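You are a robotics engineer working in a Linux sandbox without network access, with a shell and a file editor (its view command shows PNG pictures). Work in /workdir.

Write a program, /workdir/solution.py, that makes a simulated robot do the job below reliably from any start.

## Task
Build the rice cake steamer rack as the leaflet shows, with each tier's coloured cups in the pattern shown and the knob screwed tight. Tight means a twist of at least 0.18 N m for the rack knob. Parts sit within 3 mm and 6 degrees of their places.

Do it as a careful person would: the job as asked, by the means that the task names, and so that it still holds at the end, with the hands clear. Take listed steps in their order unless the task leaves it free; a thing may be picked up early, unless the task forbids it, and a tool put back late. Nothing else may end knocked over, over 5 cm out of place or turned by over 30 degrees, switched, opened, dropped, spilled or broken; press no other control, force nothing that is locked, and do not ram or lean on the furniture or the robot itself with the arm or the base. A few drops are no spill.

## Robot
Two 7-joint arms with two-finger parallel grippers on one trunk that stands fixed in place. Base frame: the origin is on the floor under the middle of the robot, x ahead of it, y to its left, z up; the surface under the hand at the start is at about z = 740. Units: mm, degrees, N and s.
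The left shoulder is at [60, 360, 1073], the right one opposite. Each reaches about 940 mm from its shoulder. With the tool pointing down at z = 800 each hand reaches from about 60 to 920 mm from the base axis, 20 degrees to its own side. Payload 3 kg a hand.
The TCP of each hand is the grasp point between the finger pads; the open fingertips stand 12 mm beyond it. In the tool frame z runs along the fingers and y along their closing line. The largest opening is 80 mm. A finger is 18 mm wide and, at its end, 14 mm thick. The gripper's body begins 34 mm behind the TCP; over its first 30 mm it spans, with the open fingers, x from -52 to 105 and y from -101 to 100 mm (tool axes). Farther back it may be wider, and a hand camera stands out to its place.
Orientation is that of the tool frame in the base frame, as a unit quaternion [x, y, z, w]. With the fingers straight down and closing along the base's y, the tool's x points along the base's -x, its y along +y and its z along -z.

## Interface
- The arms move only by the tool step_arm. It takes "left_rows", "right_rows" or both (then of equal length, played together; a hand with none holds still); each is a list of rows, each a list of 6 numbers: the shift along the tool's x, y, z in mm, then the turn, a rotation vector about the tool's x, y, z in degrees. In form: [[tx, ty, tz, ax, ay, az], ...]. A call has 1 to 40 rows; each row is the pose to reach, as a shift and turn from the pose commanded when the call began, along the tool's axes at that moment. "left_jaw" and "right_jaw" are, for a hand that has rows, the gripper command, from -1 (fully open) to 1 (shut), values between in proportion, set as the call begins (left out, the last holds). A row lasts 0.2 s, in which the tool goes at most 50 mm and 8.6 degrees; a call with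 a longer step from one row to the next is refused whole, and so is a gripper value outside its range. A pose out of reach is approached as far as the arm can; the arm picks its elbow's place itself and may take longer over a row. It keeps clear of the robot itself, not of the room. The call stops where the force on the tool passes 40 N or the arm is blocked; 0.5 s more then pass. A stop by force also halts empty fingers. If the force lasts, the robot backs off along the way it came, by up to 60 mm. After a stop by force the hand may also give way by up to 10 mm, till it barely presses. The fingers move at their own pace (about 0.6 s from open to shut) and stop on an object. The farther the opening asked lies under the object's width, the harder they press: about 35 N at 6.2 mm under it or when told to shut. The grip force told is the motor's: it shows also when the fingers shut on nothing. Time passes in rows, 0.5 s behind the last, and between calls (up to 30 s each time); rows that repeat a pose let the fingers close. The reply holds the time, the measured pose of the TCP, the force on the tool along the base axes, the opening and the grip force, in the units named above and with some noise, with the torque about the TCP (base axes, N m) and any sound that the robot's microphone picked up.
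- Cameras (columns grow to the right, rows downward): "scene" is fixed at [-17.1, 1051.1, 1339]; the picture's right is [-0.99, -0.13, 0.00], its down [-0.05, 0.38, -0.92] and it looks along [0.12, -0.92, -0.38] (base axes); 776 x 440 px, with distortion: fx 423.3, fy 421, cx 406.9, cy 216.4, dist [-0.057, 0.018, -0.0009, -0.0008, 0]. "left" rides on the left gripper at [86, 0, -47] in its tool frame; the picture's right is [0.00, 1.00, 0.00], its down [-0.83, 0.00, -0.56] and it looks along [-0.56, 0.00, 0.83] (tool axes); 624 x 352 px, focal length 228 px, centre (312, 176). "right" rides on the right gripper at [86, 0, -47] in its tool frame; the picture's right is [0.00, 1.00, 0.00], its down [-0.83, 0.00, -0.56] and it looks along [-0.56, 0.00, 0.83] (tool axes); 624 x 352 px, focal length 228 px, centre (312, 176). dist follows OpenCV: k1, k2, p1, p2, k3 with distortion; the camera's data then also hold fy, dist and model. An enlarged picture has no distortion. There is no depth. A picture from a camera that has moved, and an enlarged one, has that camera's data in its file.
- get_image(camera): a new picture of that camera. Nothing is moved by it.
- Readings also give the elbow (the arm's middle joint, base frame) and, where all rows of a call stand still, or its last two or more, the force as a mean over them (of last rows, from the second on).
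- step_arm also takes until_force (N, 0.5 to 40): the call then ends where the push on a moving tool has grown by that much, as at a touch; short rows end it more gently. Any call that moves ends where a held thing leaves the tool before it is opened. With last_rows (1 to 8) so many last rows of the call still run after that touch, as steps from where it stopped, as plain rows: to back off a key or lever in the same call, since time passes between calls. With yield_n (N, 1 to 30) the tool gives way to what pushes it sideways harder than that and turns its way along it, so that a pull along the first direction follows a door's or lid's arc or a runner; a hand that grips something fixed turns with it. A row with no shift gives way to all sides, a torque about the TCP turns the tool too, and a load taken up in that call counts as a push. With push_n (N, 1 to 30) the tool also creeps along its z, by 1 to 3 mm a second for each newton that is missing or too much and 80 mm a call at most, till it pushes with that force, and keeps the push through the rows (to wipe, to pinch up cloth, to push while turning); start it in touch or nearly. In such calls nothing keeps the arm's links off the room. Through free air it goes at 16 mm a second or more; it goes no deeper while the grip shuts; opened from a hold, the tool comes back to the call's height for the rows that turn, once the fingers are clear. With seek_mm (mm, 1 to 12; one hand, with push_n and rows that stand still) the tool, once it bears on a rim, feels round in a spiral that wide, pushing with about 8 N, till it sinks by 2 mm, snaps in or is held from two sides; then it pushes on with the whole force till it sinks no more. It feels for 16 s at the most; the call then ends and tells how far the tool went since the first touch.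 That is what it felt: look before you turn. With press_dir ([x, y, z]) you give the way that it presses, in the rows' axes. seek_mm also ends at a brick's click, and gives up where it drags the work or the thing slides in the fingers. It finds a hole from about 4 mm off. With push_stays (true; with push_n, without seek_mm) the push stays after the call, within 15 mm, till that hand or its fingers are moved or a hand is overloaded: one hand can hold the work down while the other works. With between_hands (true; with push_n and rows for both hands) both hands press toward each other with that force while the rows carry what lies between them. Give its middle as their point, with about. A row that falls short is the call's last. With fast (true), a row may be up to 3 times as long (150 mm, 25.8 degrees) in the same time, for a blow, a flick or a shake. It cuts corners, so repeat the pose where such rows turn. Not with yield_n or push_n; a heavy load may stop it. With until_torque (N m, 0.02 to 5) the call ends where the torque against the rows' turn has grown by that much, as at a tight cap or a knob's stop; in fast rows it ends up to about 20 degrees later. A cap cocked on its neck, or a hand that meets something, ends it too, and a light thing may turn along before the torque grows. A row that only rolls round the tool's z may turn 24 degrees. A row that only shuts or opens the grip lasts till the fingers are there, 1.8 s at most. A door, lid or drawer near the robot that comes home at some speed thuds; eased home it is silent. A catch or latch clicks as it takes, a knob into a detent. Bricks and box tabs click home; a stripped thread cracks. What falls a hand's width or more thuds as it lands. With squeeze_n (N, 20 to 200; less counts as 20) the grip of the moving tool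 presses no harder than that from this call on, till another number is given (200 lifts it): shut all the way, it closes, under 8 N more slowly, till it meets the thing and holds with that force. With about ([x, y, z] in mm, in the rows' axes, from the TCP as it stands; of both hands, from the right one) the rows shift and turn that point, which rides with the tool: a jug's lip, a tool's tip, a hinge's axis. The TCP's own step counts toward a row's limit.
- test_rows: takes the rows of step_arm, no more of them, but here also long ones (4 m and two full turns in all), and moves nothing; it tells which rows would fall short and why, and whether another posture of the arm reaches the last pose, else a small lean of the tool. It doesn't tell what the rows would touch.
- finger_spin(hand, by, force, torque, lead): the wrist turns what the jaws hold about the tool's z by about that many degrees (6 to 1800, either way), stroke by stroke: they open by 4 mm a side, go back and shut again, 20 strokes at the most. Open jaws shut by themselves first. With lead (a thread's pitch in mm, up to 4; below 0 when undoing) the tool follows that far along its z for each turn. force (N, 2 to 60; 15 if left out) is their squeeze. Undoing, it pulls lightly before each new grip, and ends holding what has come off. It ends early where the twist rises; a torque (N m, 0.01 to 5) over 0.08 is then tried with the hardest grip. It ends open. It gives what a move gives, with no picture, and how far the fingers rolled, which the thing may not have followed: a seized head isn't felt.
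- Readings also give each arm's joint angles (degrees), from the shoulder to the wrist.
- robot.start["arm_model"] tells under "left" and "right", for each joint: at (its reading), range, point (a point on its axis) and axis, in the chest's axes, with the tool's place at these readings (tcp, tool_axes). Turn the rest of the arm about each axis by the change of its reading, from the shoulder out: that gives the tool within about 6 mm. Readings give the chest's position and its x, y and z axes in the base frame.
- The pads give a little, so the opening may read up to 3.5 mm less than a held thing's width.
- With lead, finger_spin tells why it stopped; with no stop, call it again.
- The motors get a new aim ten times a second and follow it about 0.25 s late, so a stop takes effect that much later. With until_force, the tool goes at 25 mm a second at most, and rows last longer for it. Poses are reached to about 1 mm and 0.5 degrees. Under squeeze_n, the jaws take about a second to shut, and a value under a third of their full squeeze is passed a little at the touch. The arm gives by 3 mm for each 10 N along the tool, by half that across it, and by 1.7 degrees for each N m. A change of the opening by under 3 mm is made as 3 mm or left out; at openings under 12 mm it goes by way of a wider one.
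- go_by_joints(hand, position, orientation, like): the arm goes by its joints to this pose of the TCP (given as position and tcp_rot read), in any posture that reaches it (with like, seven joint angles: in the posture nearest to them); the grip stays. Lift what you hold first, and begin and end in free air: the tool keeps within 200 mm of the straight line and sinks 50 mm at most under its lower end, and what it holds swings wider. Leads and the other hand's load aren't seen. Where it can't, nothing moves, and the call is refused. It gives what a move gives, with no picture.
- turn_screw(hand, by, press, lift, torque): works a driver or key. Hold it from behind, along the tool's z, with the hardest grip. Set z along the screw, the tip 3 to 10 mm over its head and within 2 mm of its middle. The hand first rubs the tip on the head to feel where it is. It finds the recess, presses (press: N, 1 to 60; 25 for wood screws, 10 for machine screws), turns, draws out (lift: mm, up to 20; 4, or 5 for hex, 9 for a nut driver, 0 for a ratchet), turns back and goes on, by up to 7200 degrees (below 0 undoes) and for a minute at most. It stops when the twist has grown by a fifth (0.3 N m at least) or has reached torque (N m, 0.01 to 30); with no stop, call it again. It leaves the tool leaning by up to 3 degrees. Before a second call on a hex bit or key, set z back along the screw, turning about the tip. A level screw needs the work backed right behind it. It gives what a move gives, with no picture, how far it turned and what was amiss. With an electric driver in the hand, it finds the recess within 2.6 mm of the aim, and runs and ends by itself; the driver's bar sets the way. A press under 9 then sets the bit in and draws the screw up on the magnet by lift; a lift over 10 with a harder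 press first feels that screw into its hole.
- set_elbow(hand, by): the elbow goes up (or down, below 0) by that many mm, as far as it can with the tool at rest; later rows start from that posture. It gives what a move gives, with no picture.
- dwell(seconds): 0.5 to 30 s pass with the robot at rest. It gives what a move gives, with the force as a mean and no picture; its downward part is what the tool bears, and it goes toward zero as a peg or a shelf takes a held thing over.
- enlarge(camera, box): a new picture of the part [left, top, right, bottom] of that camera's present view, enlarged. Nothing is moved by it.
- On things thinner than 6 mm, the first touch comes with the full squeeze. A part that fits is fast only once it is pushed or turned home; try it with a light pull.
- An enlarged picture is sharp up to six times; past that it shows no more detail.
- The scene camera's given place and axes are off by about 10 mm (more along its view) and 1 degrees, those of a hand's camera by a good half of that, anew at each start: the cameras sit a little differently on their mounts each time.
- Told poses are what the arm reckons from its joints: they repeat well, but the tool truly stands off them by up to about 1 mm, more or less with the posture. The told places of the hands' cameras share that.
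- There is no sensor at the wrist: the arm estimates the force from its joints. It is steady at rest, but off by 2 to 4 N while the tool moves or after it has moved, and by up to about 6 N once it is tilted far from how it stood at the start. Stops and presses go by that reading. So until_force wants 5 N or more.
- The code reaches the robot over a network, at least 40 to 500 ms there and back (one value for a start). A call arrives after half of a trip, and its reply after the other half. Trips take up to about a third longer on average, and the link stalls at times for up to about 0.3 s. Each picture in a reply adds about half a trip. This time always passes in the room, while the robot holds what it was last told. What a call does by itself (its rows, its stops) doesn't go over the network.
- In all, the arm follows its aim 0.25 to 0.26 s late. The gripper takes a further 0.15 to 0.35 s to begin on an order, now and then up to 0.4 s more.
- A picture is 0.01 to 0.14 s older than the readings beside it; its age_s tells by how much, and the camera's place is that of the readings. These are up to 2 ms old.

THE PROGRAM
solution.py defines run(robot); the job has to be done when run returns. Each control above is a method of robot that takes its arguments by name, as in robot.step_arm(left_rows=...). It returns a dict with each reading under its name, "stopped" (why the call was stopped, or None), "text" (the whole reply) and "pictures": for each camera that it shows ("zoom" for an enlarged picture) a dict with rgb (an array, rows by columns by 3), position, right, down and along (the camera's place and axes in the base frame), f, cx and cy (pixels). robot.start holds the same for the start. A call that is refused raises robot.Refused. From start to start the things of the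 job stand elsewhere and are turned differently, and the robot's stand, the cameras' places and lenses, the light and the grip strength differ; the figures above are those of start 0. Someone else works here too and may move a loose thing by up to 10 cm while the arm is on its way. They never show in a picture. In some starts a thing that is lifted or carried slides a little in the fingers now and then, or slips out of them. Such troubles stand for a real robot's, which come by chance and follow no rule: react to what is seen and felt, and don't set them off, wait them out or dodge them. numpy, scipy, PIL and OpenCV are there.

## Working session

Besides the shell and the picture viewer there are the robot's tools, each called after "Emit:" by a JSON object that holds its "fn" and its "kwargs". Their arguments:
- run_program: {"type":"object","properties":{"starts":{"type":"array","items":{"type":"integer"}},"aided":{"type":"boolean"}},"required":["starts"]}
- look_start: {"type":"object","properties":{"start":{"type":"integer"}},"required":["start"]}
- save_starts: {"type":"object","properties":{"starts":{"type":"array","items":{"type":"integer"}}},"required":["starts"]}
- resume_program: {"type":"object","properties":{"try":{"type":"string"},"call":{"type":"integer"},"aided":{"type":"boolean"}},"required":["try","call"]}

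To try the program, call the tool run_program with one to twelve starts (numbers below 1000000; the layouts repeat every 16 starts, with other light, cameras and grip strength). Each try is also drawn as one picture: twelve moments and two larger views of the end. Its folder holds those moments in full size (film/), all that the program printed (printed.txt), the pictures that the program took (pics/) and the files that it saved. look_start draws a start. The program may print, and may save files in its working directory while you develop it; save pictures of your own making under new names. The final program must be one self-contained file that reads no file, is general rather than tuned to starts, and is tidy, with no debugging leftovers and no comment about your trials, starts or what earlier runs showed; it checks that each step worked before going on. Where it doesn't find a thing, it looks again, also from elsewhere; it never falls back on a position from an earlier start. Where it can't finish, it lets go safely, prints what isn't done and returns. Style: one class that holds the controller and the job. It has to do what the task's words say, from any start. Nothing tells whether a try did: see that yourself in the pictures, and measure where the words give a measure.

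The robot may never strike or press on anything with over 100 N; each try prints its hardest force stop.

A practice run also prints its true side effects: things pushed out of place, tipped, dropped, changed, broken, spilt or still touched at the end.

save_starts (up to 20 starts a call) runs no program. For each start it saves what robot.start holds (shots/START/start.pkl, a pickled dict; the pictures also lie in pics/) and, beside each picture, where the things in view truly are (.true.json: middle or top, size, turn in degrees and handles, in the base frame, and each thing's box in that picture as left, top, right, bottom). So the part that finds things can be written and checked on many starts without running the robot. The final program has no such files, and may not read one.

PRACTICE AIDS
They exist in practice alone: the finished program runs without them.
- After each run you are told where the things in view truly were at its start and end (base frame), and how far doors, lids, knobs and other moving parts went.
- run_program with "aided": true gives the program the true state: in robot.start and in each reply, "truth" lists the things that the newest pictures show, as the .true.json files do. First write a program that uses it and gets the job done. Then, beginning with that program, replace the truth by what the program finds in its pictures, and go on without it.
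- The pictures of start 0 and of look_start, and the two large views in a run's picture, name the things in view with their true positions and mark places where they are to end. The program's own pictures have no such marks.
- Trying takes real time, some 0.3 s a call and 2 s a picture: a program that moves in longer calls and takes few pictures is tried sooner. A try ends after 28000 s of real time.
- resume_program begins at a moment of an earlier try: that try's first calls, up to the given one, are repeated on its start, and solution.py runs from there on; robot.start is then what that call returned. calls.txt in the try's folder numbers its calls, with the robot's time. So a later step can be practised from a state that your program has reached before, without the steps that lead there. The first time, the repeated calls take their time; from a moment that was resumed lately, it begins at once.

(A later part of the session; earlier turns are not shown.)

```bash
cd /workdir && grep -E 'PRINT|sits False|reply|ring |ROD|NEWC|NIP|SURVEY|PLAN [0-9] None' runs/012_start32/dev.txt | cut -c1-210 | awk '{print}' | head -90
```

```text
  55.3 #35 SURVEY 1 rack [ 575.  -171.6  755. ] -87.15 leaflet (array([ 783.1, -106.4,  740. ]), 241) mounts {'right': array([-2.2, -4. , -2.2, -0.2, -0.4, -0. ]), 'left': array([ 3.2, -0.3,  6.6, -0. , -0. , -
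 106.7 #57   ring True [1.6 0.3 2.1] [2.6, 1.5, 2.9] joints [ 20.  35.  -5. 113.   7.  38.  -3.]
 139.0 #80    reply right [576.4, -242.7, 791.3] [1.7, 0.8, 0.1] 43.20 ["stopped in row 6 (right hand): the force on the tool changed by as much as was asked; the commanded pose now lies on the row's line, as f
 140.8 #80   ring True [-0.9 -0.8  3.3] [1.7, 0.8, 0.1] joints [ 12.  28.   1. 126.  -7.  33. -44.]
 176.7 #102   ring True [-0.1 -0.3  0.6] [-1.5, -1.9, 0.3] joints [ 32.  64.  16.  62. -21.  61. -67.]
 208.2 #122   ring True [0.1 0.4 0.4] [-1.2, -1.1, 0.1] joints [  32.   58.   25.   78.  -28.   50. -113.]
 243.0 #147   ring True [ 0.1 -0.4  0.1] [-1.2, -3.1, 0.9] joints [ 32.  51.  13.  84. -14.  53.  -6.]
 278.4 #172   ring True [-0.3 -0.1  1.2] [0.0, -0.7, -1.3] joints [38. 46. 11. 94. -9. 43. 25.]
 286.1 #179   sits False pink 0 off [ 1.6 -0.7  0.5]
 286.1 #179   sits False pink 4 off [-2.8  0.9  2.5]
 286.1 #179 PRINT Setback: a cup is not in its place
 315.4 #200 SURVEY 2 rack [ 573.5 -170.8  755. ] -86.90 leaflet (array([ 782.3, -110.6,  740. ]), 229) mounts {'right': array([-2.2, -4. , -2.2, -0.2, -0.4, -0. ]), 'left': array([ 3.2, -0.3,  6.6, -0. , -0. , 
 331.0 #204 PRINT Setback: there is no room to grip the cup
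 360.3 #226 SURVEY 3 rack [ 574.  -170.4  755. ] -86.91 leaflet (array([ 782. , -109.4,  740. ]), 229) mounts {'right': array([-2.2, -4. , -2.2, -0.2, -0.4, -0. ]), 'left': array([ 3.2, -0.3,  6.6, -0. , -0. , 
 371.9 #228   NEWCOMER green cup [ 407.6 -318.7  757.5] tilt31.9 q0.53 err[-114.4 -113.7  -12.5] T.tilt0 T.yaw152
 400.8 #248   ROD spacer True [-0.2 -0.3  0.2] [-1.3, 0.8, -0.5]
 409.7 #254   sits False pink 4 off [-3.2  0.7  2.8]
 409.7 #254 PRINT Setback: a cup is not in its place
 439.5 #275   sits False pink 0 off [-0.1  0.  -1.1]
 439.5 #275 SURVEY 4 rack [ 573.3 -170.7  755. ] -86.89 leaflet (array([ 782.2, -111.3,  740. ]), 230) mounts {'right': array([-2.2, -4. , -2.2, -0.2, -0.4, -0. ]), 'left': array([ 3.2, -0.3,  6.6, -0. , -0. , 
 448.8 #279 PRINT Setback: there is no room to grip the cup
 477.8 #301 SURVEY 5 rack [ 574.3 -170.4  755. ] -86.93 leaflet (array([ 779.7, -126.4,  740. ]), 246) mounts {'right': array([-2.2, -4. , -2.2, -0.2, -0.4, -0. ]), 'left': array([ 3.2, -0.3,  6.6, -0. , -0. , 
 477.8 #301 PLAN 6 None
 477.8 #301 PRINT Setback: there is no way to take the cup
 513.6 #322   sits False pink 0 off [-0.  -0.2 -1.1]
 513.6 #322 SURVEY 6 rack [ 573.5 -170.6  755. ] -86.93 leaflet (array([ 782.6, -110.2,  740. ]), 229) mounts {'right': array([-2.2, -4. , -2.2, -0.2, -0.4, -0. ]), 'left': array([ 3.2, -0.3,  6.6, -0. , -0. , 
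 524.3 #328    reply right [517.6, -143.7, 793.5] [0.9, 0.0, 0.7] 57.00 ["stopped in row 12 (right hand): the force on the tool changed by as much as was asked; the commanded pose now lies on the row's line, as
 527.3 #328 PRINT Setback: the hand met something on its way to the cup
 557.9 #350 SURVEY 7 rack [ 574.2 -170.4  755. ] -86.94 leaflet (array([ 782.8, -105.6,  740. ]), 228) mounts {'right': array([-2.2, -4. , -2.2, -0.2, -0.4, -0. ]), 'left': array([ 3.2, -0.3,  6.6, -0. , -0. , 
 557.9 #350 PLAN 6 None
 557.9 #350 PRINT Setback: there is no way to take the cup
 594.6 #371   sits False pink 0 off [-0.7 -0.7 -0.1]
 594.6 #371 SURVEY 8 rack [ 573.3 -170.5  755. ] -86.89 leaflet (array([ 779.4, -121. ,  740. ]), 234) mounts {'right': array([-2.2, -4. , -2.2, -0.2, -0.4, -0. ]), 'left': array([ 3.2, -0.3,  6.6, -0. , -0. , 
 594.6 #371 PLAN 6 None
 594.6 #371 PRINT Setback: there is no way to take the cup
 630.6 #392 SURVEY 9 rack [ 574.1 -170.4  755. ] -86.93 leaflet (array([ 781.9, -108.7,  740. ]), 228) mounts {'right': array([-2.2, -4. , -2.2, -0.2, -0.4, -0. ]), 'left': array([ 3.2, -0.3,  6.6, -0. , -0. , 
 630.6 #392 PLAN 6 None
 630.6 #392 PRINT Setback: there is no way to take the cup
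 665.4 #413 SURVEY 10 rack [ 573.3 -170.6  755. ] -86.88 leaflet (array([ 781.2, -118.6,  740. ]), 241) mounts {'right': array([-2.2, -4. , -2.2, -0.2, -0.4, -0. ]), 'left': array([ 3.2, -0.3,  6.6, -0. , -0. ,
 675.5 #417 PRINT Setback: there is no room to grip the cup
 704.9 #439 SURVEY 11 rack [ 574.  -170.4  755. ] -86.98 leaflet (array([ 781.5, -112.3,  740. ]), 227) mounts {'right': array([-2.2, -4. , -2.2, -0.2, -0.4, -0. ]), 'left': array([ 3.2, -0.3,  6.6, -0. , -0. ,
 704.9 #439 PLAN 6 None
 704.9 #439 PRINT Setback: there is no way to take the cup
 739.4 #460   sits False pink 0 off [-0.7 -0.5 -0.1]
 739.4 #460 SURVEY 12 rack [ 573.6 -171.2  755. ] -86.96 leaflet (array([ 782.4, -107.5,  740. ]), 228) mounts {'right': array([-2.2, -4. , -2.2, -0.2, -0.4, -0. ]), 'left': array([ 3.2, -0.3,  6.6, -0. , -0. ,
 761.4 #472    reply right [452.9, 144.9, 773.5] [0.8, 0.1, 2.5] 43.80 ["stopped in row 33 (right hand): the force on the tool changed by as much as was asked; the commanded pose now lies on the row's line, as 
 772.0 #474 PLAN 6 None
 772.0 #474 PRINT Setback: there is no way to take the cup
 801.4 #495 SURVEY 13 rack [ 574.2 -170.6  755. ] -86.93 leaflet (array([ 779.3, -128.2,  740. ]), 246) mounts {'right': array([-2.2, -4. , -2.2, -0.2, -0.4, -0. ]), 'left': array([ 3.2, -0.3,  6.6, -0. , -0. ,
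 835.6 #515   ring True [-0.1  0.2  0.5] [-2.0, -0.4, -0.8] joints [51. 46. -3. 95.  3. 41. 20.]
 880.2 #547    reply right [572.6, -171.5, 838.0] [1.0, 0.6, -3.0] 23.70 ["stopped in row 14 (right hand): the force on the tool changed by as much as was asked; the commanded pose now lies on the row's line, a
 883.6 #547   ROD tier True [ 0.1 -0.  -0.1] [1.0, 0.6, -3.0]
 914.1 #568   ring True [0.2 1.  0.8] [0.0, 1.2, 0.4] joints [ 130.  -73. -103.  112.  -78.   72.   25.]
 937.3 #584   ring True [ 0.3  0.2 -0.3] [0.9, 1.5, 0.3] joints [ 120.  -72. -100.  124.  -81.   76.   -2.]
 940.0 #588    reply right [611.0, 71.1, 896.0] [0.2, 1.4, 0.4] 64.50 ['right hand out of reach, approached as far as the arm can: row 8 (row 8: joint 1 at its end (1 is at the shoulder); short by 19.0 mm and 1
 942.8 #588 PRINT Setback: the right arm fell short
 971.6 #609 SURVEY 14 rack [ 573.8 -170.7  755. ] -88.31 leaflet (array([ 781.5, -112. ,  740. ]), 225) mounts {'right': array([-2.2, -4. , -2.2, -0.2, -0.4, -0. ]), 'left': array([ 3.2, -0.3,  6.6, -0. , -0. ,
 994.2 #621   ring True [-0.2  0.2 -0.5] [-2.9, -0.6, -0.2] joints [ 33.  54.  12.  71. -13.  56. -41.]
1026.9 #643   ring True [ 0.5 -0.1 -0.2] [-2.0, -1.8, -1.3] joints [ 40.  49.  14.  81. -12.  52.  30.]
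1053.7 #662   ring True [0.4 0.  0.5] [-2.3, -1.0, 0.1] joints [ 26.  43.  19.  93. -17.  47. -15.]
1079.2 #678   ring True [ 0.5 -0.3  0.2] [-2.0, -0.3, -0.7] joints [ 25.  43.  26.  96. -25.  47. -36.]
1115.9 #706    reply left [572.7, -168.7, 887.9] [-0.9, 0.8, -3.3] 34.50 ["stopped in row 7 (left hand): the force on the tool changed by as much as was asked; the commanded pose now lies on the row's line, as 
1117.9 #707    reply left [572.5, -168.5, 881.9] [-1.2, 0.8, -2.1] 34.50 ['the left tool went since the first touch: [-0.4, 0.0, -5.5]', 'stopped in row 3 (left hand): it sank and bears again, or is held from t
1120.9 #708    reply left [572.5, -168.5, 881.9] [-0.8, 0.2, -2.6] 34.50 ["stopped in row 3 (left hand): the force on the tool changed by as much as was asked; the commanded pose now lies on the row's line, as 
1122.1 #708   ROD knob True [-0.1  0.6  1.1] [-0.8, 0.2, -2.6]
1322.8 #813    reply right [573.6, -171.8, 874.8] [0.3, -0.1, 0.2] 34.20 ['stopped in row 3 (right hand): the torque grew by the amount asked; the commanded pose is now the measured one'] stopped in row 3 (righ
1331.0 #818   NIP True [0.05, 0.18, 0.3, 0.4, 0.41]
1346.7 #826 PRINT The rack is built.
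```

```bash
cd /workdir && ls && wc -l src/*.py && cat mk.sh && cat src/a_geometry.py
```

```text
dev
mk.sh
pics
runs
shots
solution.py
src
start0
tmp
  233 src/a_geometry.py
  431 src/b_vision.py
  634 src/c_builder.py
   78 src/w_dev.py
 1376 total
#!/bin/bash
cd /workdir
cat src/a_geometry.py src/b_vision.py src/c_builder.py > tmp/core.py
cat tmp/core.py "$@" > solution.py
python -c "import ast;ast.parse(open('solution.py').read())" && wc solution.py
"""Builds the rice cake steamer rack: lower cups, spacer, tier, upper cups, knob.

Lengths are in mm and angles in degrees. A pose is a place p and a rotation matrix R;
a part's p is its middle and its z is its axis. A hold is a part's pose in the tool frame.
"""
from types import SimpleNamespace as Record

import cv2
import numpy as np
from scipy import ndimage
from scipy.optimize import least_squares
from scipy.spatial import cKDTree
from scipy.spatial.transform import Rotation

UP = np.array([0.0, 0.0, 1.0])
LEVEL = np.eye(3)
DOWN = np.diag([-1.0, 1.0, -1.0])

# The room.
TABLE = 740.0
BOARD = 8.0                                 # a thing may stand on a board this thick
WORK_AREA = (200, 960, -620, 700)           # x from, x to, y from, y to
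LEAFLET_WIDTH, LEAFLET_HEIGHT = 420.0, 265.0

# The rack. Heights are above the top of the base plate.
BASE_HEIGHT, TIER_RISE, ROD_TOP = 15.0, 56.0, 105.0
RING_CIRCLE = 64.0
TIER_MIDDLE = 16.0                          # above the top of the tier's own plate
THREAD = 7.0                                # the knob sinks this far while it is screwed on
LOWER_PATTERN = ('pink', 'green') * 3       # by ring, counterclockwise from the one on the right
UPPER_PATTERN = ('yellow', 'yellow', 'purple') * 2
HUES = {'pink': (15, 0.56), 'purple': (61, 0.68), 'green': (229, 0.75), 'yellow': (285, 0.9)}
HOLES = np.array([[r * np.cos(a), r * np.sin(a), 0.0]
                  for r, aside in ((26, 0), (38, 0), (74.1, 0), (85.5, 4.7), (85.5, -4.7))
                  for a in np.radians(np.arange(30, 360, 60) + aside)])

# Shapes are stacks of cones ((height, radius), (height, radius)) from the foot up.
# grip is the TCP's height above the middle; width, open and release are gaps between the fingers.
KINDS = {
    'cup': Record(length=28.0, cones=(((0, 16.8), (26.4, 23.1)), ((26.4, 25.0), (28, 25.0))),
                  grip=12, width=46, open=64, release=54, squeeze=20),
    'spacer': Record(length=52.0, cones=(((0, 11.0), (52, 11.0)),),
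                     grip=18, width=21, open=44, release=36, squeeze=200),
    'tier': Record(length=38.0, cones=(((0, 95.0), (11, 95.0)), ((11, 11.5), (38, 11.5))),
                   grip=11, width=23, open=46, release=36, squeeze=200),
    'knob': Record(length=30.0, cones=(((0, 11.0), (16, 11.0)), ((16, 17.2), (29, 17.2))),
                   grip=11, width=34, open=56, release=48, squeeze=200),
    'base': Record(length=120.0, cones=(((0, 95.0), (23, 95.0)), ((23, 4.0), (120, 4.0))))}

# The robot.
SIDES = {'left': 1, 'right': -1}
SHOULDERS = {hand: np.array([60.0, 360.0 * side, 1073.0]) for hand, side in SIDES.items()}
WRIST, WRIST_OFFSET = 207.0, 88.0
CAMERA, CAMERA_ELEVATION = np.array([86.0, 0.0, -47.0]), 55.9
FINGER_BOXES = np.array([[(-9, 0, -6), (9, 15, 12)], [(-11.5, 7, -35), (11.5, 28, -5)]])
BODY_BOXES = np.array([[(-36, 0, -110), (36, 109, -29)], [(-57, 0, -93), (-23, 23, -40)],
                       [(67, 0, -89), (113, 19, -39)], [(23, 0, -105), (85, 19, -61)],
                       [(-55, 0, -265), (55, 55, -100)]])

# The way of working.
SURVEY_EYES = ((380, 410), (630, 390), (600, 120), (390, 120))      # y is mirrored for the right hand
CALIBRATION_LOOKS = ((0, 68, 320), (70, 66, 260), (0, 42, 270), (-70, 66, 260))    # bearing, elevation, distance
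INSPECTION_LOOKS = ((35, 72, 260), (-35, 60, 250))
PITCHES = (0, -8, 8, -16, 16, -25, 25, -35, 35, -45, 45, -55, 55, 70)
SPINS = np.arange(0.0, 360.0, 10.0)
SPACER_SLIDE = 32.0                         # the rod's top meets the palm if the spacer is taken any lower
STROKE = 240.0
SETBACKS = 14


# ---------------------------------------------------------------- geometry

def unit(v):
    return v / np.maximum(np.linalg.norm(v, axis=-1, keepdims=True), 1e-9)


def apart(a, b):
    """Distance in plan."""
    return np.linalg.norm(a[..., :2] - b[..., :2], axis=-1)


def turned(vector):
    return Rotation.from_rotvec(vector, degrees=True).as_matrix()


def rotation_vector(R):
    return Rotation.from_matrix(R).as_rotvec(degrees=True)


def angle_between(Ra, Rb):
    return np.degrees(np.arccos(np.clip(((Ra * Rb).sum((-1, -2)) - 1) / 2, -1, 1)))


def rz(angle):
    return turned(np.multiply.outer(angle, UP))


def ry(angle):
    return turned([0, angle, 0])


def heading(v):
    return np.degrees(np.arctan2(v[..., 1], v[..., 0]))


def yaw_of(R):
    return np.degrees(np.arctan2(R[..., 1, 0] - R[..., 0, 1], R[..., 0, 0] + R[..., 1, 1]))


def tilt_of(R):
    return np.degrees(np.arccos(np.clip(R[..., 2, 2], -1, 1)))


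def wrap(angle, period=360):
    return (angle + period / 2) % period - period / 2


def circle(radius, count):
    angles = np.arange(count) * 2 * np.pi / count
    return radius * np.c_[np.cos(angles), np.sin(angles), np.zeros(count)]


def changed(record, **fields):
    return Record(**{**vars(record), **fields})


def surface_of(shape):
    """Points on the sides and tops of a shape, about its middle."""
    rounds = []
    for low, high in shape.cones:
        rounds += list(np.linspace(low, high, int((high[0] - low[0]) / 12) + 2))
        rounds += [(high[0], r) for r in np.arange(high[1] - 12, 0, -12)]
    return np.vstack([circle(r, int(r * (1.2 if r < 30 else 0.6)) + 2) + (z - shape.length / 2) * UP for z, r in rounds])


SURFACES = {kind: surface_of(shape) for kind, shape in KINDS.items()}


def points_of(part):
    return part.p + SURFACES[part.kind] @ part.R.T


# ---------------------------------------------------------------- the arm

def middle_yaw(hand, azimuth):
    """Yaw of the tool at the middle of the wrist's range."""
    return azimuth - 45 * SIDES[hand]


def posture(hand, p, R):
    """Wrist radius and azimuth about the shoulder, TCP height, lean (x, y), and twist from the middle yaw."""
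    wrist = p - WRIST * R[..., 2] - SHOULDERS[hand]
    yaw, azimuth = yaw_of(R @ DOWN), heading(wrist)
    lean = rotation_vector(rz(-yaw) @ R @ DOWN)
    return np.stack([np.hypot(wrist[..., 0], wrist[..., 1]), azimuth, p[..., 2], lean[..., 0], lean[..., 1],
                     wrap(yaw - middle_yaw(hand, azimuth))], axis=-1)


def poses_of(hand, postures):
    radius, azimuth, height, lean_x, lean_y, twist = postures.T
    R = rz(twist + middle_yaw(hand, azimuth)) @ turned(np.c_[lean_x, lean_y, 0 * twist]) @ DOWN
    p = SHOULDERS[hand] + radius[:, None] * rz(azimuth)[..., 0] + WRIST * R[..., 2]
    return np.c_[p[:, :2], height], R


def reach(hand, p, R):
    """Distance from the shoulder to the end of the forearm."""
    z = R[..., 2]
    wrist = p - WRIST * z - SHOULDERS[hand]
    back = -wrist * [1, 1, 0]
    return np.linalg.norm(wrist + WRIST_OFFSET * unit(back - z * (back * z).sum(-1, keepdims=True)), axis=-1)


def swing(hand, a, b):
    """Poses between two postures."""
    return poses_of(hand, np.linspace(a, b, 400))


def line(hand, start, end):
    """Poses between two poses, with the TCP on a straight line."""
    return np.linspace(start[0], end[0], 400), swing(hand, posture(hand, *start), posture(hand, *end))[1]


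def paced(p, R, step):
    """Evenly spaced poses along a path, a row apart, with the last one twice so that the arm gets there."""
    effort = np.cumsum(np.maximum(np.linalg.norm(np.diff(p, axis=0), axis=1) / step, angle_between(R[1:], R[:-1]) / 7.2))
    marks = np.linspace(0, effort[-1], int(effort[-1]) + 2)[1:-1]
    return [(p[k], R[k]) for k in [*np.searchsorted(effort, marks), -1, -1]]


def hand_boxes(gap, held=None):
    """Boxes round the half of the hand at positive y, and round what it holds."""
    boxes = [*(FINGER_BOXES + [0, gap / 2, 0]), *BODY_BOXES]
    if held is not None:
        points = points_of(held)
        boxes.append([points.min(0) * [1, 0, 1], points.max(0)])
    return np.array(boxes)


def depth_below(R, boxes):
    """How far the boxes reach below the TCP."""
    middle, half, up = boxes.mean(1), np.ptp(boxes, axis=1) / 2, R[..., 2, :]
    return (np.abs(up) @ (half + middle * [0, 1, 0]).T - up @ (middle * [1, 0, 1]).T).max(-1)


def clearance(p, R, boxes, points):
    """For each pose, the distance from the boxes to the nearest point, up to 20 mm."""
    local = (points - p[:, None]) @ R
    local[..., 1] = np.abs(local[..., 1])
    near = ((local > boxes.min((0, 1)) - 20) & (local < boxes.max((0, 1)) + 20)).all(2)
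    local = local[near][:, None]
    outside = np.maximum(np.maximum(boxes[:, 0] - local, local - boxes[:, 1]), 0)
    least = np.full(len(p), 20.0)
    np.minimum.at(least, np.nonzero(near)[0], np.linalg.norm(outside, axis=2).min(1))
    return least


def holds_of(kind):
    """Ways to hold a part across its axis, with the fingers pitched against that axis."""
    holds = []
    for pitch in PITCHES[:7] if kind == 'tier' else PITCHES:
        R = (ry(pitch) @ DOWN).T
        by_the_tips = kind == 'spacer' and abs(pitch) > 40
        holds.append(Record(p=-12 * R[:, 2] + [0, 0, 7] if by_the_tips else -KINDS[kind].grip * R[:, 2], R=R))
    return holds


def look_pose(target, yaw, elevation, distance):
    """Pose of the tool whose camera looks at the target."""
    R = rz(yaw) @ ry(elevation - CAMERA_ELEVATION) @ DOWN
    return target - distance * (rz(yaw) @ ry(elevation))[:, 0] - R @ CAMERA, R
```

```bash
cd /workdir && cat src/b_vision.py
```

```text
# ---------------------------------------------------------------- pictures

def camera_pose(picture):
    u, _, v = np.linalg.svd(np.array([picture['right'], picture['down'], picture['along']], float).T)
    return np.array(picture['position'], float), u @ v


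def aim(view, mount):
    """Sets a view's true eye and axes from the told ones and the error of the camera's mount."""
    eye, axes = view.told
    view.eye, view.axes = eye + axes @ mount[:3], axes @ turned(mount[3:])


def project(view, points):
    q = (points - view.eye) @ view.axes
    return q[..., :2] / np.maximum(q[..., 2:], 1.0) * view.f + view.centre


def rays_of(view, pixels):
    return unit(np.c_[(pixels - view.centre) / view.f, np.ones(len(pixels))] @ view.axes.T)


def sample(image, pixels):
    pixels = np.asarray(pixels, np.float32)
    sheet = pixels if pixels.ndim == 3 else pixels.reshape(-1, 1, 2)
    values = cv2.remap(image, sheet, None, cv2.INTER_LINEAR, borderMode=cv2.BORDER_REPLICATE)
    return values.reshape(pixels.shape[:-1] + image.shape[2:])


def in_frame(view, pixels, border):
    return ((pixels > border) & (pixels < np.array(view.grey.shape[::-1]) - 1 - border)).all(-1)


def in_sight(view, points):
    """Which points are in the frame and not behind the fingers of the camera's own hand."""
    p, R = view.tool
    eye, local = (view.eye - p) @ R, (points - p) @ R
    t = (10 - eye[0]) / (local[..., 0] - eye[0] - 1e-6)
    hit = eye + t[..., None] * (local - eye)
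    y, z = np.abs(hit[..., 1]) - view.gap / 2, hit[..., 2]
    beside = (y < np.clip(-0.9 * z - 18, -1, 25) - 0.08 * view.gap) | (y > np.maximum(19, 14 - 1.2 * z)) | (z > 22)
    return in_frame(view, project(view, points), 3) & (beside | (t < 0) | (t > 0.97))


def plan_grid(region, step, z):
    xs, ys = np.arange(region[0], region[1], step), np.arange(region[2], region[3], step)
    return np.stack(np.broadcast_arrays(xs[:, None], ys[None], z), -1)


def around(p, radius):
    return p[0] - radius, p[0] + radius, p[1] - radius, p[1] + radius


def plan_picture(views, grid):
    """The pictures laid onto a level grid and averaged, and where any of them sees it."""
    total, count = np.zeros(grid.shape, np.float32), np.zeros(grid.shape[:2], np.float32)
    for view in views:
        weight = in_sight(view, grid) * 1e5 / ((grid - view.eye) ** 2).sum(2)
        total += weight[..., None] * (np.log(sample(view.rgb, project(view, grid)) + 8) - np.percentile(view.grey, 70))
        count += weight
    return total / np.maximum(count, 1e-6)[..., None], count > 0


def patch_mean(image, mask):
    return cv2.filter2D(image, -1, mask / mask.sum())


def peaks_of(score, least, most):
    peaks = map(tuple, np.argwhere((score == ndimage.maximum_filter(score, 7)) & (score > least)))
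    return sorted(peaks, key=lambda at: -score[at])[:most]


def vertex(a, b, c):
    """Offset of the top of the parabola through three neighbouring values."""
    return np.clip(0.5 * (a - c) / np.minimum(a + c - 2 * b, -1e-6), -1, 1)


# ---------------------------------------------------------------- plates, known by their steam holes

def dark_dots(view, p, R, half):
    """Dark dots in the plane of a pose, in that plane's coordinates."""
    step, blur = 0.8, 1.75
    ticks = np.arange(-half, half, step, dtype=np.float32)
    pixels = project(view, p + ticks[None, :, None] * R[:, 0] + ticks[:, None, None] * R[:, 1])
    flat = cv2.GaussianBlur(sample(view.grey, pixels), (0, 0), blur) * blur ** 2
    xx, yy = cv2.Sobel(flat, -1, 2, 0, ksize=1), cv2.Sobel(flat, -1, 0, 2, ksize=1)
    depth = xx + yy
    weakest = depth / 2 - np.hypot((xx - yy) / 2, cv2.Sobel(flat, -1, 1, 1, scale=0.25))
    peak = (weakest == cv2.dilate(weakest, np.ones((5, 5)))) & (weakest > np.maximum(0.045, 0.2 * depth))
    j, i = np.array(np.nonzero((peak & in_frame(view, pixels, 4))[1:-1, 1:-1])) + 1
    return np.c_[ticks[i] + step * vertex(depth[j, i - 1], depth[j, i], depth[j, i + 1]),
                 ticks[j] + step * vertex(depth[j - 1, i], depth[j, i], depth[j + 1, i])]


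def hole_errors(view, p, R, holes, pixels):
    points = p + holes @ R.T
    return (project(view, points) - pixels) * ((points - view.eye) @ view.axes[:, 2:]) / view.f


def fit_plate(view, p, R, dots, slack):
    """Fits the pattern of holes to the dots' pixels; slack is the doubt in height and in tilt."""
    def pose(x):
        return p + R @ x[:3], R @ turned(x[3:])

    def errors(x):
        prior = x / [50, 50, slack[0], slack[1], slack[1], 20]
        return np.r_[hole_errors(view, *pose(x), HOLES[matched], nearest[matched]).ravel() / 0.25, prior]

    x, tree = np.zeros(6), cKDTree(dots)
    for tolerance in (3.0, 2.0, 1.2, 0.9):
        q, Q = pose(x)
        nearest = dots[tree.query(project(view, q + HOLES @ Q.T))[1]]
        matched = np.linalg.norm(hole_errors(view, q, Q, HOLES, nearest), axis=1) < tolerance
        if matched.sum() < 5:
            return Record(count=0)
        x = least_squares(errors, x, method='lm').x
    q, Q = pose(x)
    return Record(p=q, R=Q, view=view, holes=HOLES[matched], pixels=nearest[matched], count=matched.sum())


def find_plates(view, p, R, radius, slack, least=9):
    """Plates that show at least so many holes within a radius of the pose, best first."""
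    dots = dark_dots(view, p, R, radius + 92)
    if len(dots) < least:
        return []
    edges, yaws = np.arange(-radius - 2, radius + 3, 2.0), np.arange(-30, 30, 2.0)
    votes = np.array([np.histogram2d(*(dots[:, None] - HOLES @ rz(yaw)[:2].T).reshape(-1, 2).T, (edges, edges))[0]
                      for yaw in yaws])
    votes = votes[:, 1:] + votes[:, :-1]
    votes = votes[:, :, 1:] + votes[:, :, :-1]
    plates = []
    while len(plates) < 5 and votes.max() >= 5:
        k, i, j = np.unravel_index(votes.argmax(), votes.shape)
        votes[:, max(i - 4, 0):i + 5, max(j - 4, 0):j + 5] = 0
        plates.append(fit_plate(view, p + R[:, :2] @ edges[[i + 1, j + 1]], R @ rz(yaws[k]),
                                project(view, p + dots @ R[:, :2].T), slack))
    return sorted((plate for plate in plates if plate.count >= least), key=lambda plate: -plate.count)


def shows_bore(plate):
    """How much darker than its rim the middle is at the height of a tier's hub; the base has its rod there."""
    rim, bore = (sample(plate.view.grey, project(plate.view, plate.p + (circle(r, 12) + 35 * UP) @ plate.R.T))
                 for r in (8, 1.5))
    return np.percentile(rim, 20) - np.percentile(bore, 70)


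def survey_plates(views):
    """Every plate in the pictures as last seen, latest first, each with the mean of shows_bore."""
    groups = []
    for view in views:
        for plate in find_plates(view, np.r_[view.eye[:2], TABLE + 13], LEVEL, 380, (8, 4), 12):
            same = [group for group in groups if apart(group[-1].p, plate.p) < 30]
            groups = [group for group in groups if not same or group is not same[0]] + [sum(same[:1], []) + [plate]]
    return [changed(group[-1], bore=np.mean([shows_bore(plate) for plate in group])) for group in groups[::-1]]


def calibrate(sightings):
    """From sightings of the level base: the error of the camera's mount, the base, and how far they disagree."""
    p = np.r_[np.mean([plate.p[:2] for plate in sightings], axis=0), TABLE + BASE_HEIGHT]
    yaw = yaw_of(sightings[0].R)

    def errors(x, doubt):
        parts = [x[:6] / [10, 10, 10, 0.5, 0.5, 0.5], x[8:9] / doubt, x[10:] / 0.4]
        for plate, stray in zip(sightings, x[10:].reshape(-1, 3)):
            aim(plate.view, x[:6])
            R = rz(yaw_of(plate.R) + wrap(yaw + x[9] - yaw_of(plate.R), 60))
            parts.append(hole_errors(plate.view, p + x[6:9] + stray, R, plate.holes, plate.pixels).ravel() / 0.3)
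        return np.concatenate(parts)

    start = np.zeros(10 + 3 * len(sightings))
    p[2] += BOARD * (least_squares(errors, start, method='lm', args=(8.0,)).x[8] > 0.65 * BOARD)
    x = least_squares(errors, start, method='lm', args=(0.4,)).x
    return x[:6], Record(p=p + [x[6], x[7], 0], yaw=yaw + x[9]), np.abs(x[10:]).max()


# ---------------------------------------------------------------- round parts, known by their outlines

def hue_strength(rgb, colour):
    red, blue = rgb[..., 0] - rgb[..., 1], rgb[..., 2] - rgb[..., 1]
    hue, saturation = HUES[colour]
    c, s = np.cos(np.radians(hue)), np.sin(np.radians(hue))
    return (red * c + blue * s - 1.7 * np.abs(blue * c - red * s)) / saturation


def likeness(view, colour):
    """Map from 0 to 1 of how well each pixel has a cup's colour or, with no colour, the knob's black."""
    if colour not in view.maps:
        rgb = cv2.GaussianBlur(view.rgb, (0, 0), 0.8)
        level = rgb.mean(2) + 8
        if colour:
            value = hue_strength(rgb, colour) / level * 2.2 - 0.3
        else:
            darkness = np.percentile(view.grey, 70) - np.log(level)
            value = (darkness - 0.4) / 0.6 - 3 * np.maximum(np.ptp(rgb, axis=2) / level - 0.25, 0)
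        view.maps[colour] = np.clip(value, 0, 1).astype(np.float32)
    return view.maps[colour]


def outline(part, eye):
    """Points on the edges of a round part that show from the eye, their tangents, and points on their inner side."""
    shape, axis, tube = KINDS[part.kind], part.R[:, 2], part.kind == 'spacer'
    foot = part.p - axis * shape.length / 2
    height = (eye - foot) @ axis
    side = eye - foot - height * axis + 1e-6
    away = np.linalg.norm(side)
    angles = np.radians(np.arange(-175, 180, 17.5 if tube else 10.0))
    rows = []
    for (z0, r0), (z1, r1) in shape.cones:
        slope = (r1 - r0) / (z1 - z0)
        limit = np.arccos(np.clip((r0 + slope * (height - z0)) / away, -1, 1))
        facing = np.abs(angles) < limit
        for z, r, end_shows in ((z0, r0, height < z0), (z1, r1, height > z1)):
            arcs = [(r, angles[facing != end_shows], (z0 + z1) / 2)]
            if tube and end_shows:
                arcs += [(r, angles[facing], z), (4.7, angles, z)]
            rows += [(radius * c, radius * s, z, -s, c, 0, inner)
                     for radius, arc, inner in arcs for c, s in zip(np.cos(arc), np.sin(arc))]
        if 0.2 < limit < np.pi - 0.2:
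            rows += [((r0 + slope * (z - z0)) * c, (r0 + slope * (z - z0)) * s, z, slope * c, slope * s, 1, z)
                     for c, s in ((np.cos(limit), np.sin(limit)), (np.cos(limit), -np.sin(limit)))
                     for z in np.arange(z0 + 2, z1 - 1, 3.0)]
    rows = np.array(rows)
    for z, r in (end for cone in shape.cones for end in cone):
        t = (z - rows[:, 2]) / (height - rows[:, 2] + 1e-6)
        through = np.linalg.norm(rows[:, :2] + t[:, None] * ([away, 0] - rows[:, :2]), axis=1)
        rows = rows[~np.where(t > 1e-3, (t < 1) & (through < r - 0.05), (through < r - 0.3) & (not tube))]
    frame = np.array([side / away, np.cross(axis, side / away), axis])
    return foot + rows[:, :3] @ frame, unit(rows[:, 3:6]) @ frame, foot + rows[:, 6:] * axis


def edge_search(view, part, span):
    """Looks across each outline point for the part's edge.

    Gives the points, how their images move with them, and the offset (mm), strength and noise of each edge.
    """
    if not in_frame(view, project(view, part.p), -40):
        return None
    points, tangents, inner = outline(part, view.eye)
    seen = in_sight(view, points)
    if seen.sum() < 12:
        return None
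    points, pixels = points[seen], project(view, points[seen])
    along = unit(project(view, points + 0.1 * tangents[seen]) - pixels)
    normal = along[:, ::-1] * [1, -1]
    normal *= np.sign(((pixels - project(view, inner[seen])) * normal).sum(1, keepdims=True))
    scale = view.f / max((part.p - view.eye) @ view.axes[:, 2], 30)
    n = int(max(2, span * scale))
    ticks = np.arange(-n - 4, n + 5)

    def profile(image):
        across = pixels[:, None] + ticks[None, :, None] * normal[:, None]
        return sum(sample(image, across + k * along[:, None]) for k in (-1.2, 0, 1.2)) / 3

    rgb = profile(view.rgb)
    level = rgb.mean((1, 2))[:, None] + 15
    if part.kind == 'spacer':
        change = rgb[:, 4:-2] - rgb[:, 2:-4]
        response = np.linalg.norm(change - 0.5 * change.mean(2, keepdims=True), axis=2) / level
        strength = np.minimum(response / 0.1, 1)
        merit = strength + 0.3 * response
    else:
        trait = hue_strength(rgb, part.colour) if part.colour else -rgb.mean(2)
        response = np.maximum(trait[:, 2:-4] - trait[:, 4:-2], 0) / level
        like = profile(likeness(view, part.colour))
        drop = np.maximum(like[:, :-6] + like[:, 1:-5] - like[:, 5:-1] - like[:, 6:], 0)
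        strength, merit = np.minimum(drop, 1), drop * response
    peak = (response[:, 1:-1] >= response[:, :-2]) & (response[:, 1:-1] >= response[:, 2:])
    best = (merit[:, 1:-1] * peak * np.exp(-0.5 * (ticks[4:-4] / n) ** 2)).argmax(1)
    k = np.arange(len(points))
    offset = ticks[4:-4][best] + vertex(*(response[k, best + j] for j in range(3)))
    gradient = np.c_[normal, -(normal * (pixels - view.centre)).sum(1) / view.f] @ view.axes.T
    gradient *= view.f / scale / ((points - view.eye) @ view.axes[:, 2:])
    noise = np.full(len(k), max(0.35, 0.6 / scale))
    return points, gradient, offset / scale, strength[k, best + 1] * peak[k, best], noise


def fit_outline(views, guess, spans, slack):
    """Fits a round part to the pictures; slack is the doubt in place, height and tilt."""
    part = changed(guess, quality=0.0)
    prior = 1 / np.array([slack[0], slack[0], slack[1]] + [np.radians(slack[2])] * 3) ** 2
    for span in spans:
        found = [edges for edges in (edge_search(view, part, span) for view in views) if edges]
        if not found:
            return changed(guess, quality=0.0)
        points, gradient, offset, strength, noise = map(np.concatenate, zip(*found))
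        J = np.c_[gradient, np.cross(points - part.p, gradient)]
        so_far, x = np.r_[part.p - guess.p, np.cross(guess.R[:, 2], part.R[:, 2])], np.zeros(6)
        for spread in (0.6, 0.4, 0.25, 0.2):
            weight = strength / (1 + ((offset - J @ x) / np.maximum(noise, spread * span)) ** 2) ** 2 / (2 * noise) ** 2
            x = np.linalg.solve(J.T @ (J * weight[:, None]) + np.diag(prior), J.T @ (weight * offset) - prior * so_far)
        axis = part.R[:, 2]
        part.p, part.R = part.p + x[:3], turned(np.degrees(x[3:] - axis * (x[3:] @ axis))) @ part.R
        part.quality = float(np.mean(strength * (np.abs(offset - J @ x) < 2 * noise)))
    return part


def refit(views, part, slack):
    """A part measured anew near its last pose; its quality is 0.5 or more where the pictures show it there."""
    if part.kind != 'tier':
        spans = (5, 4, 3, 2, 1.5, 1.5)
        fit = fit_outline(views, part, spans, slack)
        return changed(fit, quality=fit.quality - 0.12 * (part.kind == 'spacer'))
    plates = find_plates(views[-1], part.p - TIER_MIDDLE * part.R[:, 2], part.R, 3 * slack[0], slack[1:], 7)
    if not plates:
        return changed(part, quality=0.0)
    return changed(part, p=plates[0].p + TIER_MIDDLE * plates[0].R[:, 2], R=plates[0].R, quality=1.0)


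def refit_resting(views, part):
    """A loose part measured anew: upright on the table or a board, unless it fits clearly better in another pose."""
    fits = [refit(views, part, (4, 2.5, 6))]
    for support in (TABLE, TABLE + BOARD) if part.kind != 'tier' and tilt_of(part.R) < 45 else ():
        upright = changed(part, p=np.r_[part.p[:2], support + KINDS[part.kind].length / 2], R=rz(yaw_of(part.R)))
        fits.append(refit(views, upright, (4, 0.5, 0.2)))
    return max(fits, key=lambda fit: fit.quality - 0.05 * (fit is fits[0]))


def distinct(parts):
    """The parts in their order, without those that repeat an earlier one."""
    return [part for k, part in enumerate(parts) if all(np.linalg.norm(part.p - other.p) > 25 for other in parts[:k])]


def find_round(views, kind, colour, grid, allowed, most):
    """Cups of one colour, or knobs, on the allowed part of a level grid, best first."""
    seen = [in_sight(view, grid) for view in views]
    mean = sum(ok * sample(likeness(view, colour), project(view, grid)) for view, ok in zip(views, seen)) / (sum(seen) + 0.3)
    blur, surround = (2.5, 0.3) if colour else (2.0, 1.0)
    score = allowed * (ndimage.gaussian_filter(mean, blur) - surround * ndimage.gaussian_filter(mean, 8))
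    leaning = [(22, azimuth) for azimuth in range(0, 360, 90)]
    fallen = [(75, azimuth) for azimuth in range(0, 360, 45)] + [(180, 0)]
    parts = []
    for at in peaks_of(score, 0.3 if colour else 0.2, most + 4):
        fits = []
        for handicap, rests in ((0, [(0, 0)]), (0.02, leaning), (0.06, fallen)):
            for lean, azimuth in rests if all(merit < 0.8 for merit, _ in fits) else ():
                guess = Record(kind=kind, colour=colour, p=grid[at], R=rz(azimuth) @ ry(lean))
                fit = fit_outline(views, guess, (10, 7, 5, 4, 3, 2, 2), (15, 6, 15))
                fits.append((fit.quality - handicap, fit))
        best = max(fits, key=lambda pair: pair[0])[1]
        if best.quality > 0.5:
            parts.append(changed(best, merit=best.quality + min(score[at], 0.6)))
    return distinct(sorted(parts, key=lambda part: -part.merit))


def find_spacers(views, allowed):
    """What may be the spacer, best first: standing it shows its bore, lying it shows as a grey bar."""
    u, v = np.mgrid[-18:19, -18:19] * 2.0
    guesses = []
    for support in (TABLE, TABLE + BOARD):
        grid = plan_grid(WORK_AREA, 2.0, support + 52)
        picture, seen = plan_picture(views, grid)
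        grey = picture.mean(2)
        rim = np.min([patch_mean(grey, np.hypot(u - x, v - y) < 2.1) for x, y, _ in circle(8, 8)], axis=0)
        score = (rim - patch_mean(grey, np.hypot(u, v) < 3)) * seen * allowed(grid)
        guesses += [(grid[at] - 26 * UP, LEVEL, score[at]) for at in peaks_of(score, 0.12, 6)]

        grid = plan_grid(WORK_AREA, 2.0, support + 14)
        picture, seen = plan_picture(views, grid)
        trait = picture - 0.85 * picture.mean(2, keepdims=True)
        scores = []
        for c, s, _ in circle(1, 24)[:12]:
            along, across = np.abs(u * c + v * s), v * c - u * s
            bar = patch_mean(trait, (along < 24) & (np.abs(across) < 9))
            sides = [bar - patch_mean(trait, (along < 24) & (np.abs(across - aside) < 3)) for aside in (-16, 16)]
            sides.append(bar - patch_mean(trait, (np.abs(along - 32) < 3) & (np.abs(across) < 9)))
            way = unit(sides[0] + sides[1])
            scores.append(3 * np.min([(side * way).sum(2) for side in sides], axis=0) - 0.5 * np.ptp(bar, axis=2))
        score, best = np.max(scores, 0) * seen * allowed(grid), np.argmax(scores, 0)
        guesses += [(grid[at] - 3 * UP, rz(15 * best[at]) @ ry(90), score[at]) for at in peaks_of(score, 0.08, 25)]
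    parts = []
    for p, R, score in guesses:
        fit = fit_outline(views, Record(kind='spacer', colour=None, p=p, R=R), (5, 4, 3, 2, 1.5), (6, 1.5, 8))
        if fit.quality > 0.5:
            parts.append(changed(fit, merit=fit.quality + 0.15 * min(score, 1)))
    return distinct(sorted(parts, key=lambda part: -part.merit))


# ---------------------------------------------------------------- the leaflet and the free table

def matched_points(views):
    """Places of printed features that two of the pictures share."""
    sift, found, points = cv2.SIFT_create(contrastThreshold=0.02), [], []
    for view in views:
        keys, marks = sift.detectAndCompute(view.rgb.mean(2).astype(np.uint8), None)
        if len(keys) > 2:
            found.append((view.eye, rays_of(view, np.array([key.pt for key in keys])), marks))
    for k, (eye_a, rays_a, marks_a) in enumerate(found):
        for eye_b, rays_b, marks_b in found[:k]:
            if not 100 < np.linalg.norm(eye_a - eye_b) < 380:
                continue
            for best, second in cv2.BFMatcher().knnMatch(marks_a, marks_b, k=2):
                if best.distance < 0.8 * second.distance:
                    a, b = rays_a[best.queryIdx], rays_b[best.trainIdx]
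                    s, t = np.linalg.lstsq(np.c_[a, -b], eye_b - eye_a, rcond=None)[0]
                    if np.linalg.norm(eye_a + s * a - eye_b - t * b) < 3 and min(s, t) > 150:
                        points.append(eye_a + s * a)
    return np.reshape(points, (-1, 3))


def find_leaflet(views):
    """The leaning leaflet: the middle of its foot, its turn, half its width and points on its face."""
    points = matched_points(views)
    points = points[points[:, 2] > TABLE + 20]
    if len(points) < 25:
        return None
    terms = np.c_[np.ones(len(points)), points[:, 1], points[:, 2] - TABLE]
    trios = np.random.default_rng(0).integers(len(points), size=(300, 3))
    planes = [np.linalg.lstsq(terms[trio], points[trio, 0], rcond=None)[0] for trio in trios]
    on = max((np.abs(terms @ plane - points[:, 0]) < 4 for plane in planes if abs(plane[1]) < 1 and 0 < plane[2] < 1),
             key=np.sum, default=np.zeros(1))
    if on.sum() < 20:
        return None
    x, skew, slope = np.linalg.lstsq(terms[on], points[on, 0], rcond=None)[0]
    R = rz(-np.degrees(np.arctan(skew)))
    along = (points[on] - [x, 0, 0]) @ R[:, 1]
    low, high = np.percentile(along[np.abs(along - np.median(along)) < 350], [1, 99])
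    p, half = [x, 0, TABLE] + R[:, 1] * (low + high) / 2, max(LEAFLET_WIDTH - (high - low) / 2, LEAFLET_WIDTH / 2 + 5)
    face = [p + R @ [slope * R[0, 0] * z, y, z]
            for y in np.linspace(-half, half, 38) for z in np.linspace(0, LEAFLET_HEIGHT, 26)]
    return Record(p=p, R=R, half=half, face=np.array(face))


def flat_spots(views):
    """Spots near the middle of the table, and for each the strongest edge that the pictures show round it."""
    grid = plan_grid((320, 740, -420, 460), 4.0, TABLE + BOARD / 2)
    picture, seen = plan_picture(views, grid)
    edges = np.linalg.norm(np.gradient(cv2.GaussianBlur(picture, (0, 0), 1.0), axis=(0, 1)), axis=(0, 3))
    rough = ndimage.maximum_filter(edges + ~seen, 19)
    return grid[10:-10:4, 10:-10:4].reshape(-1, 3) - BOARD / 2 * UP, rough[10:-10:4, 10:-10:4].ravel()
```

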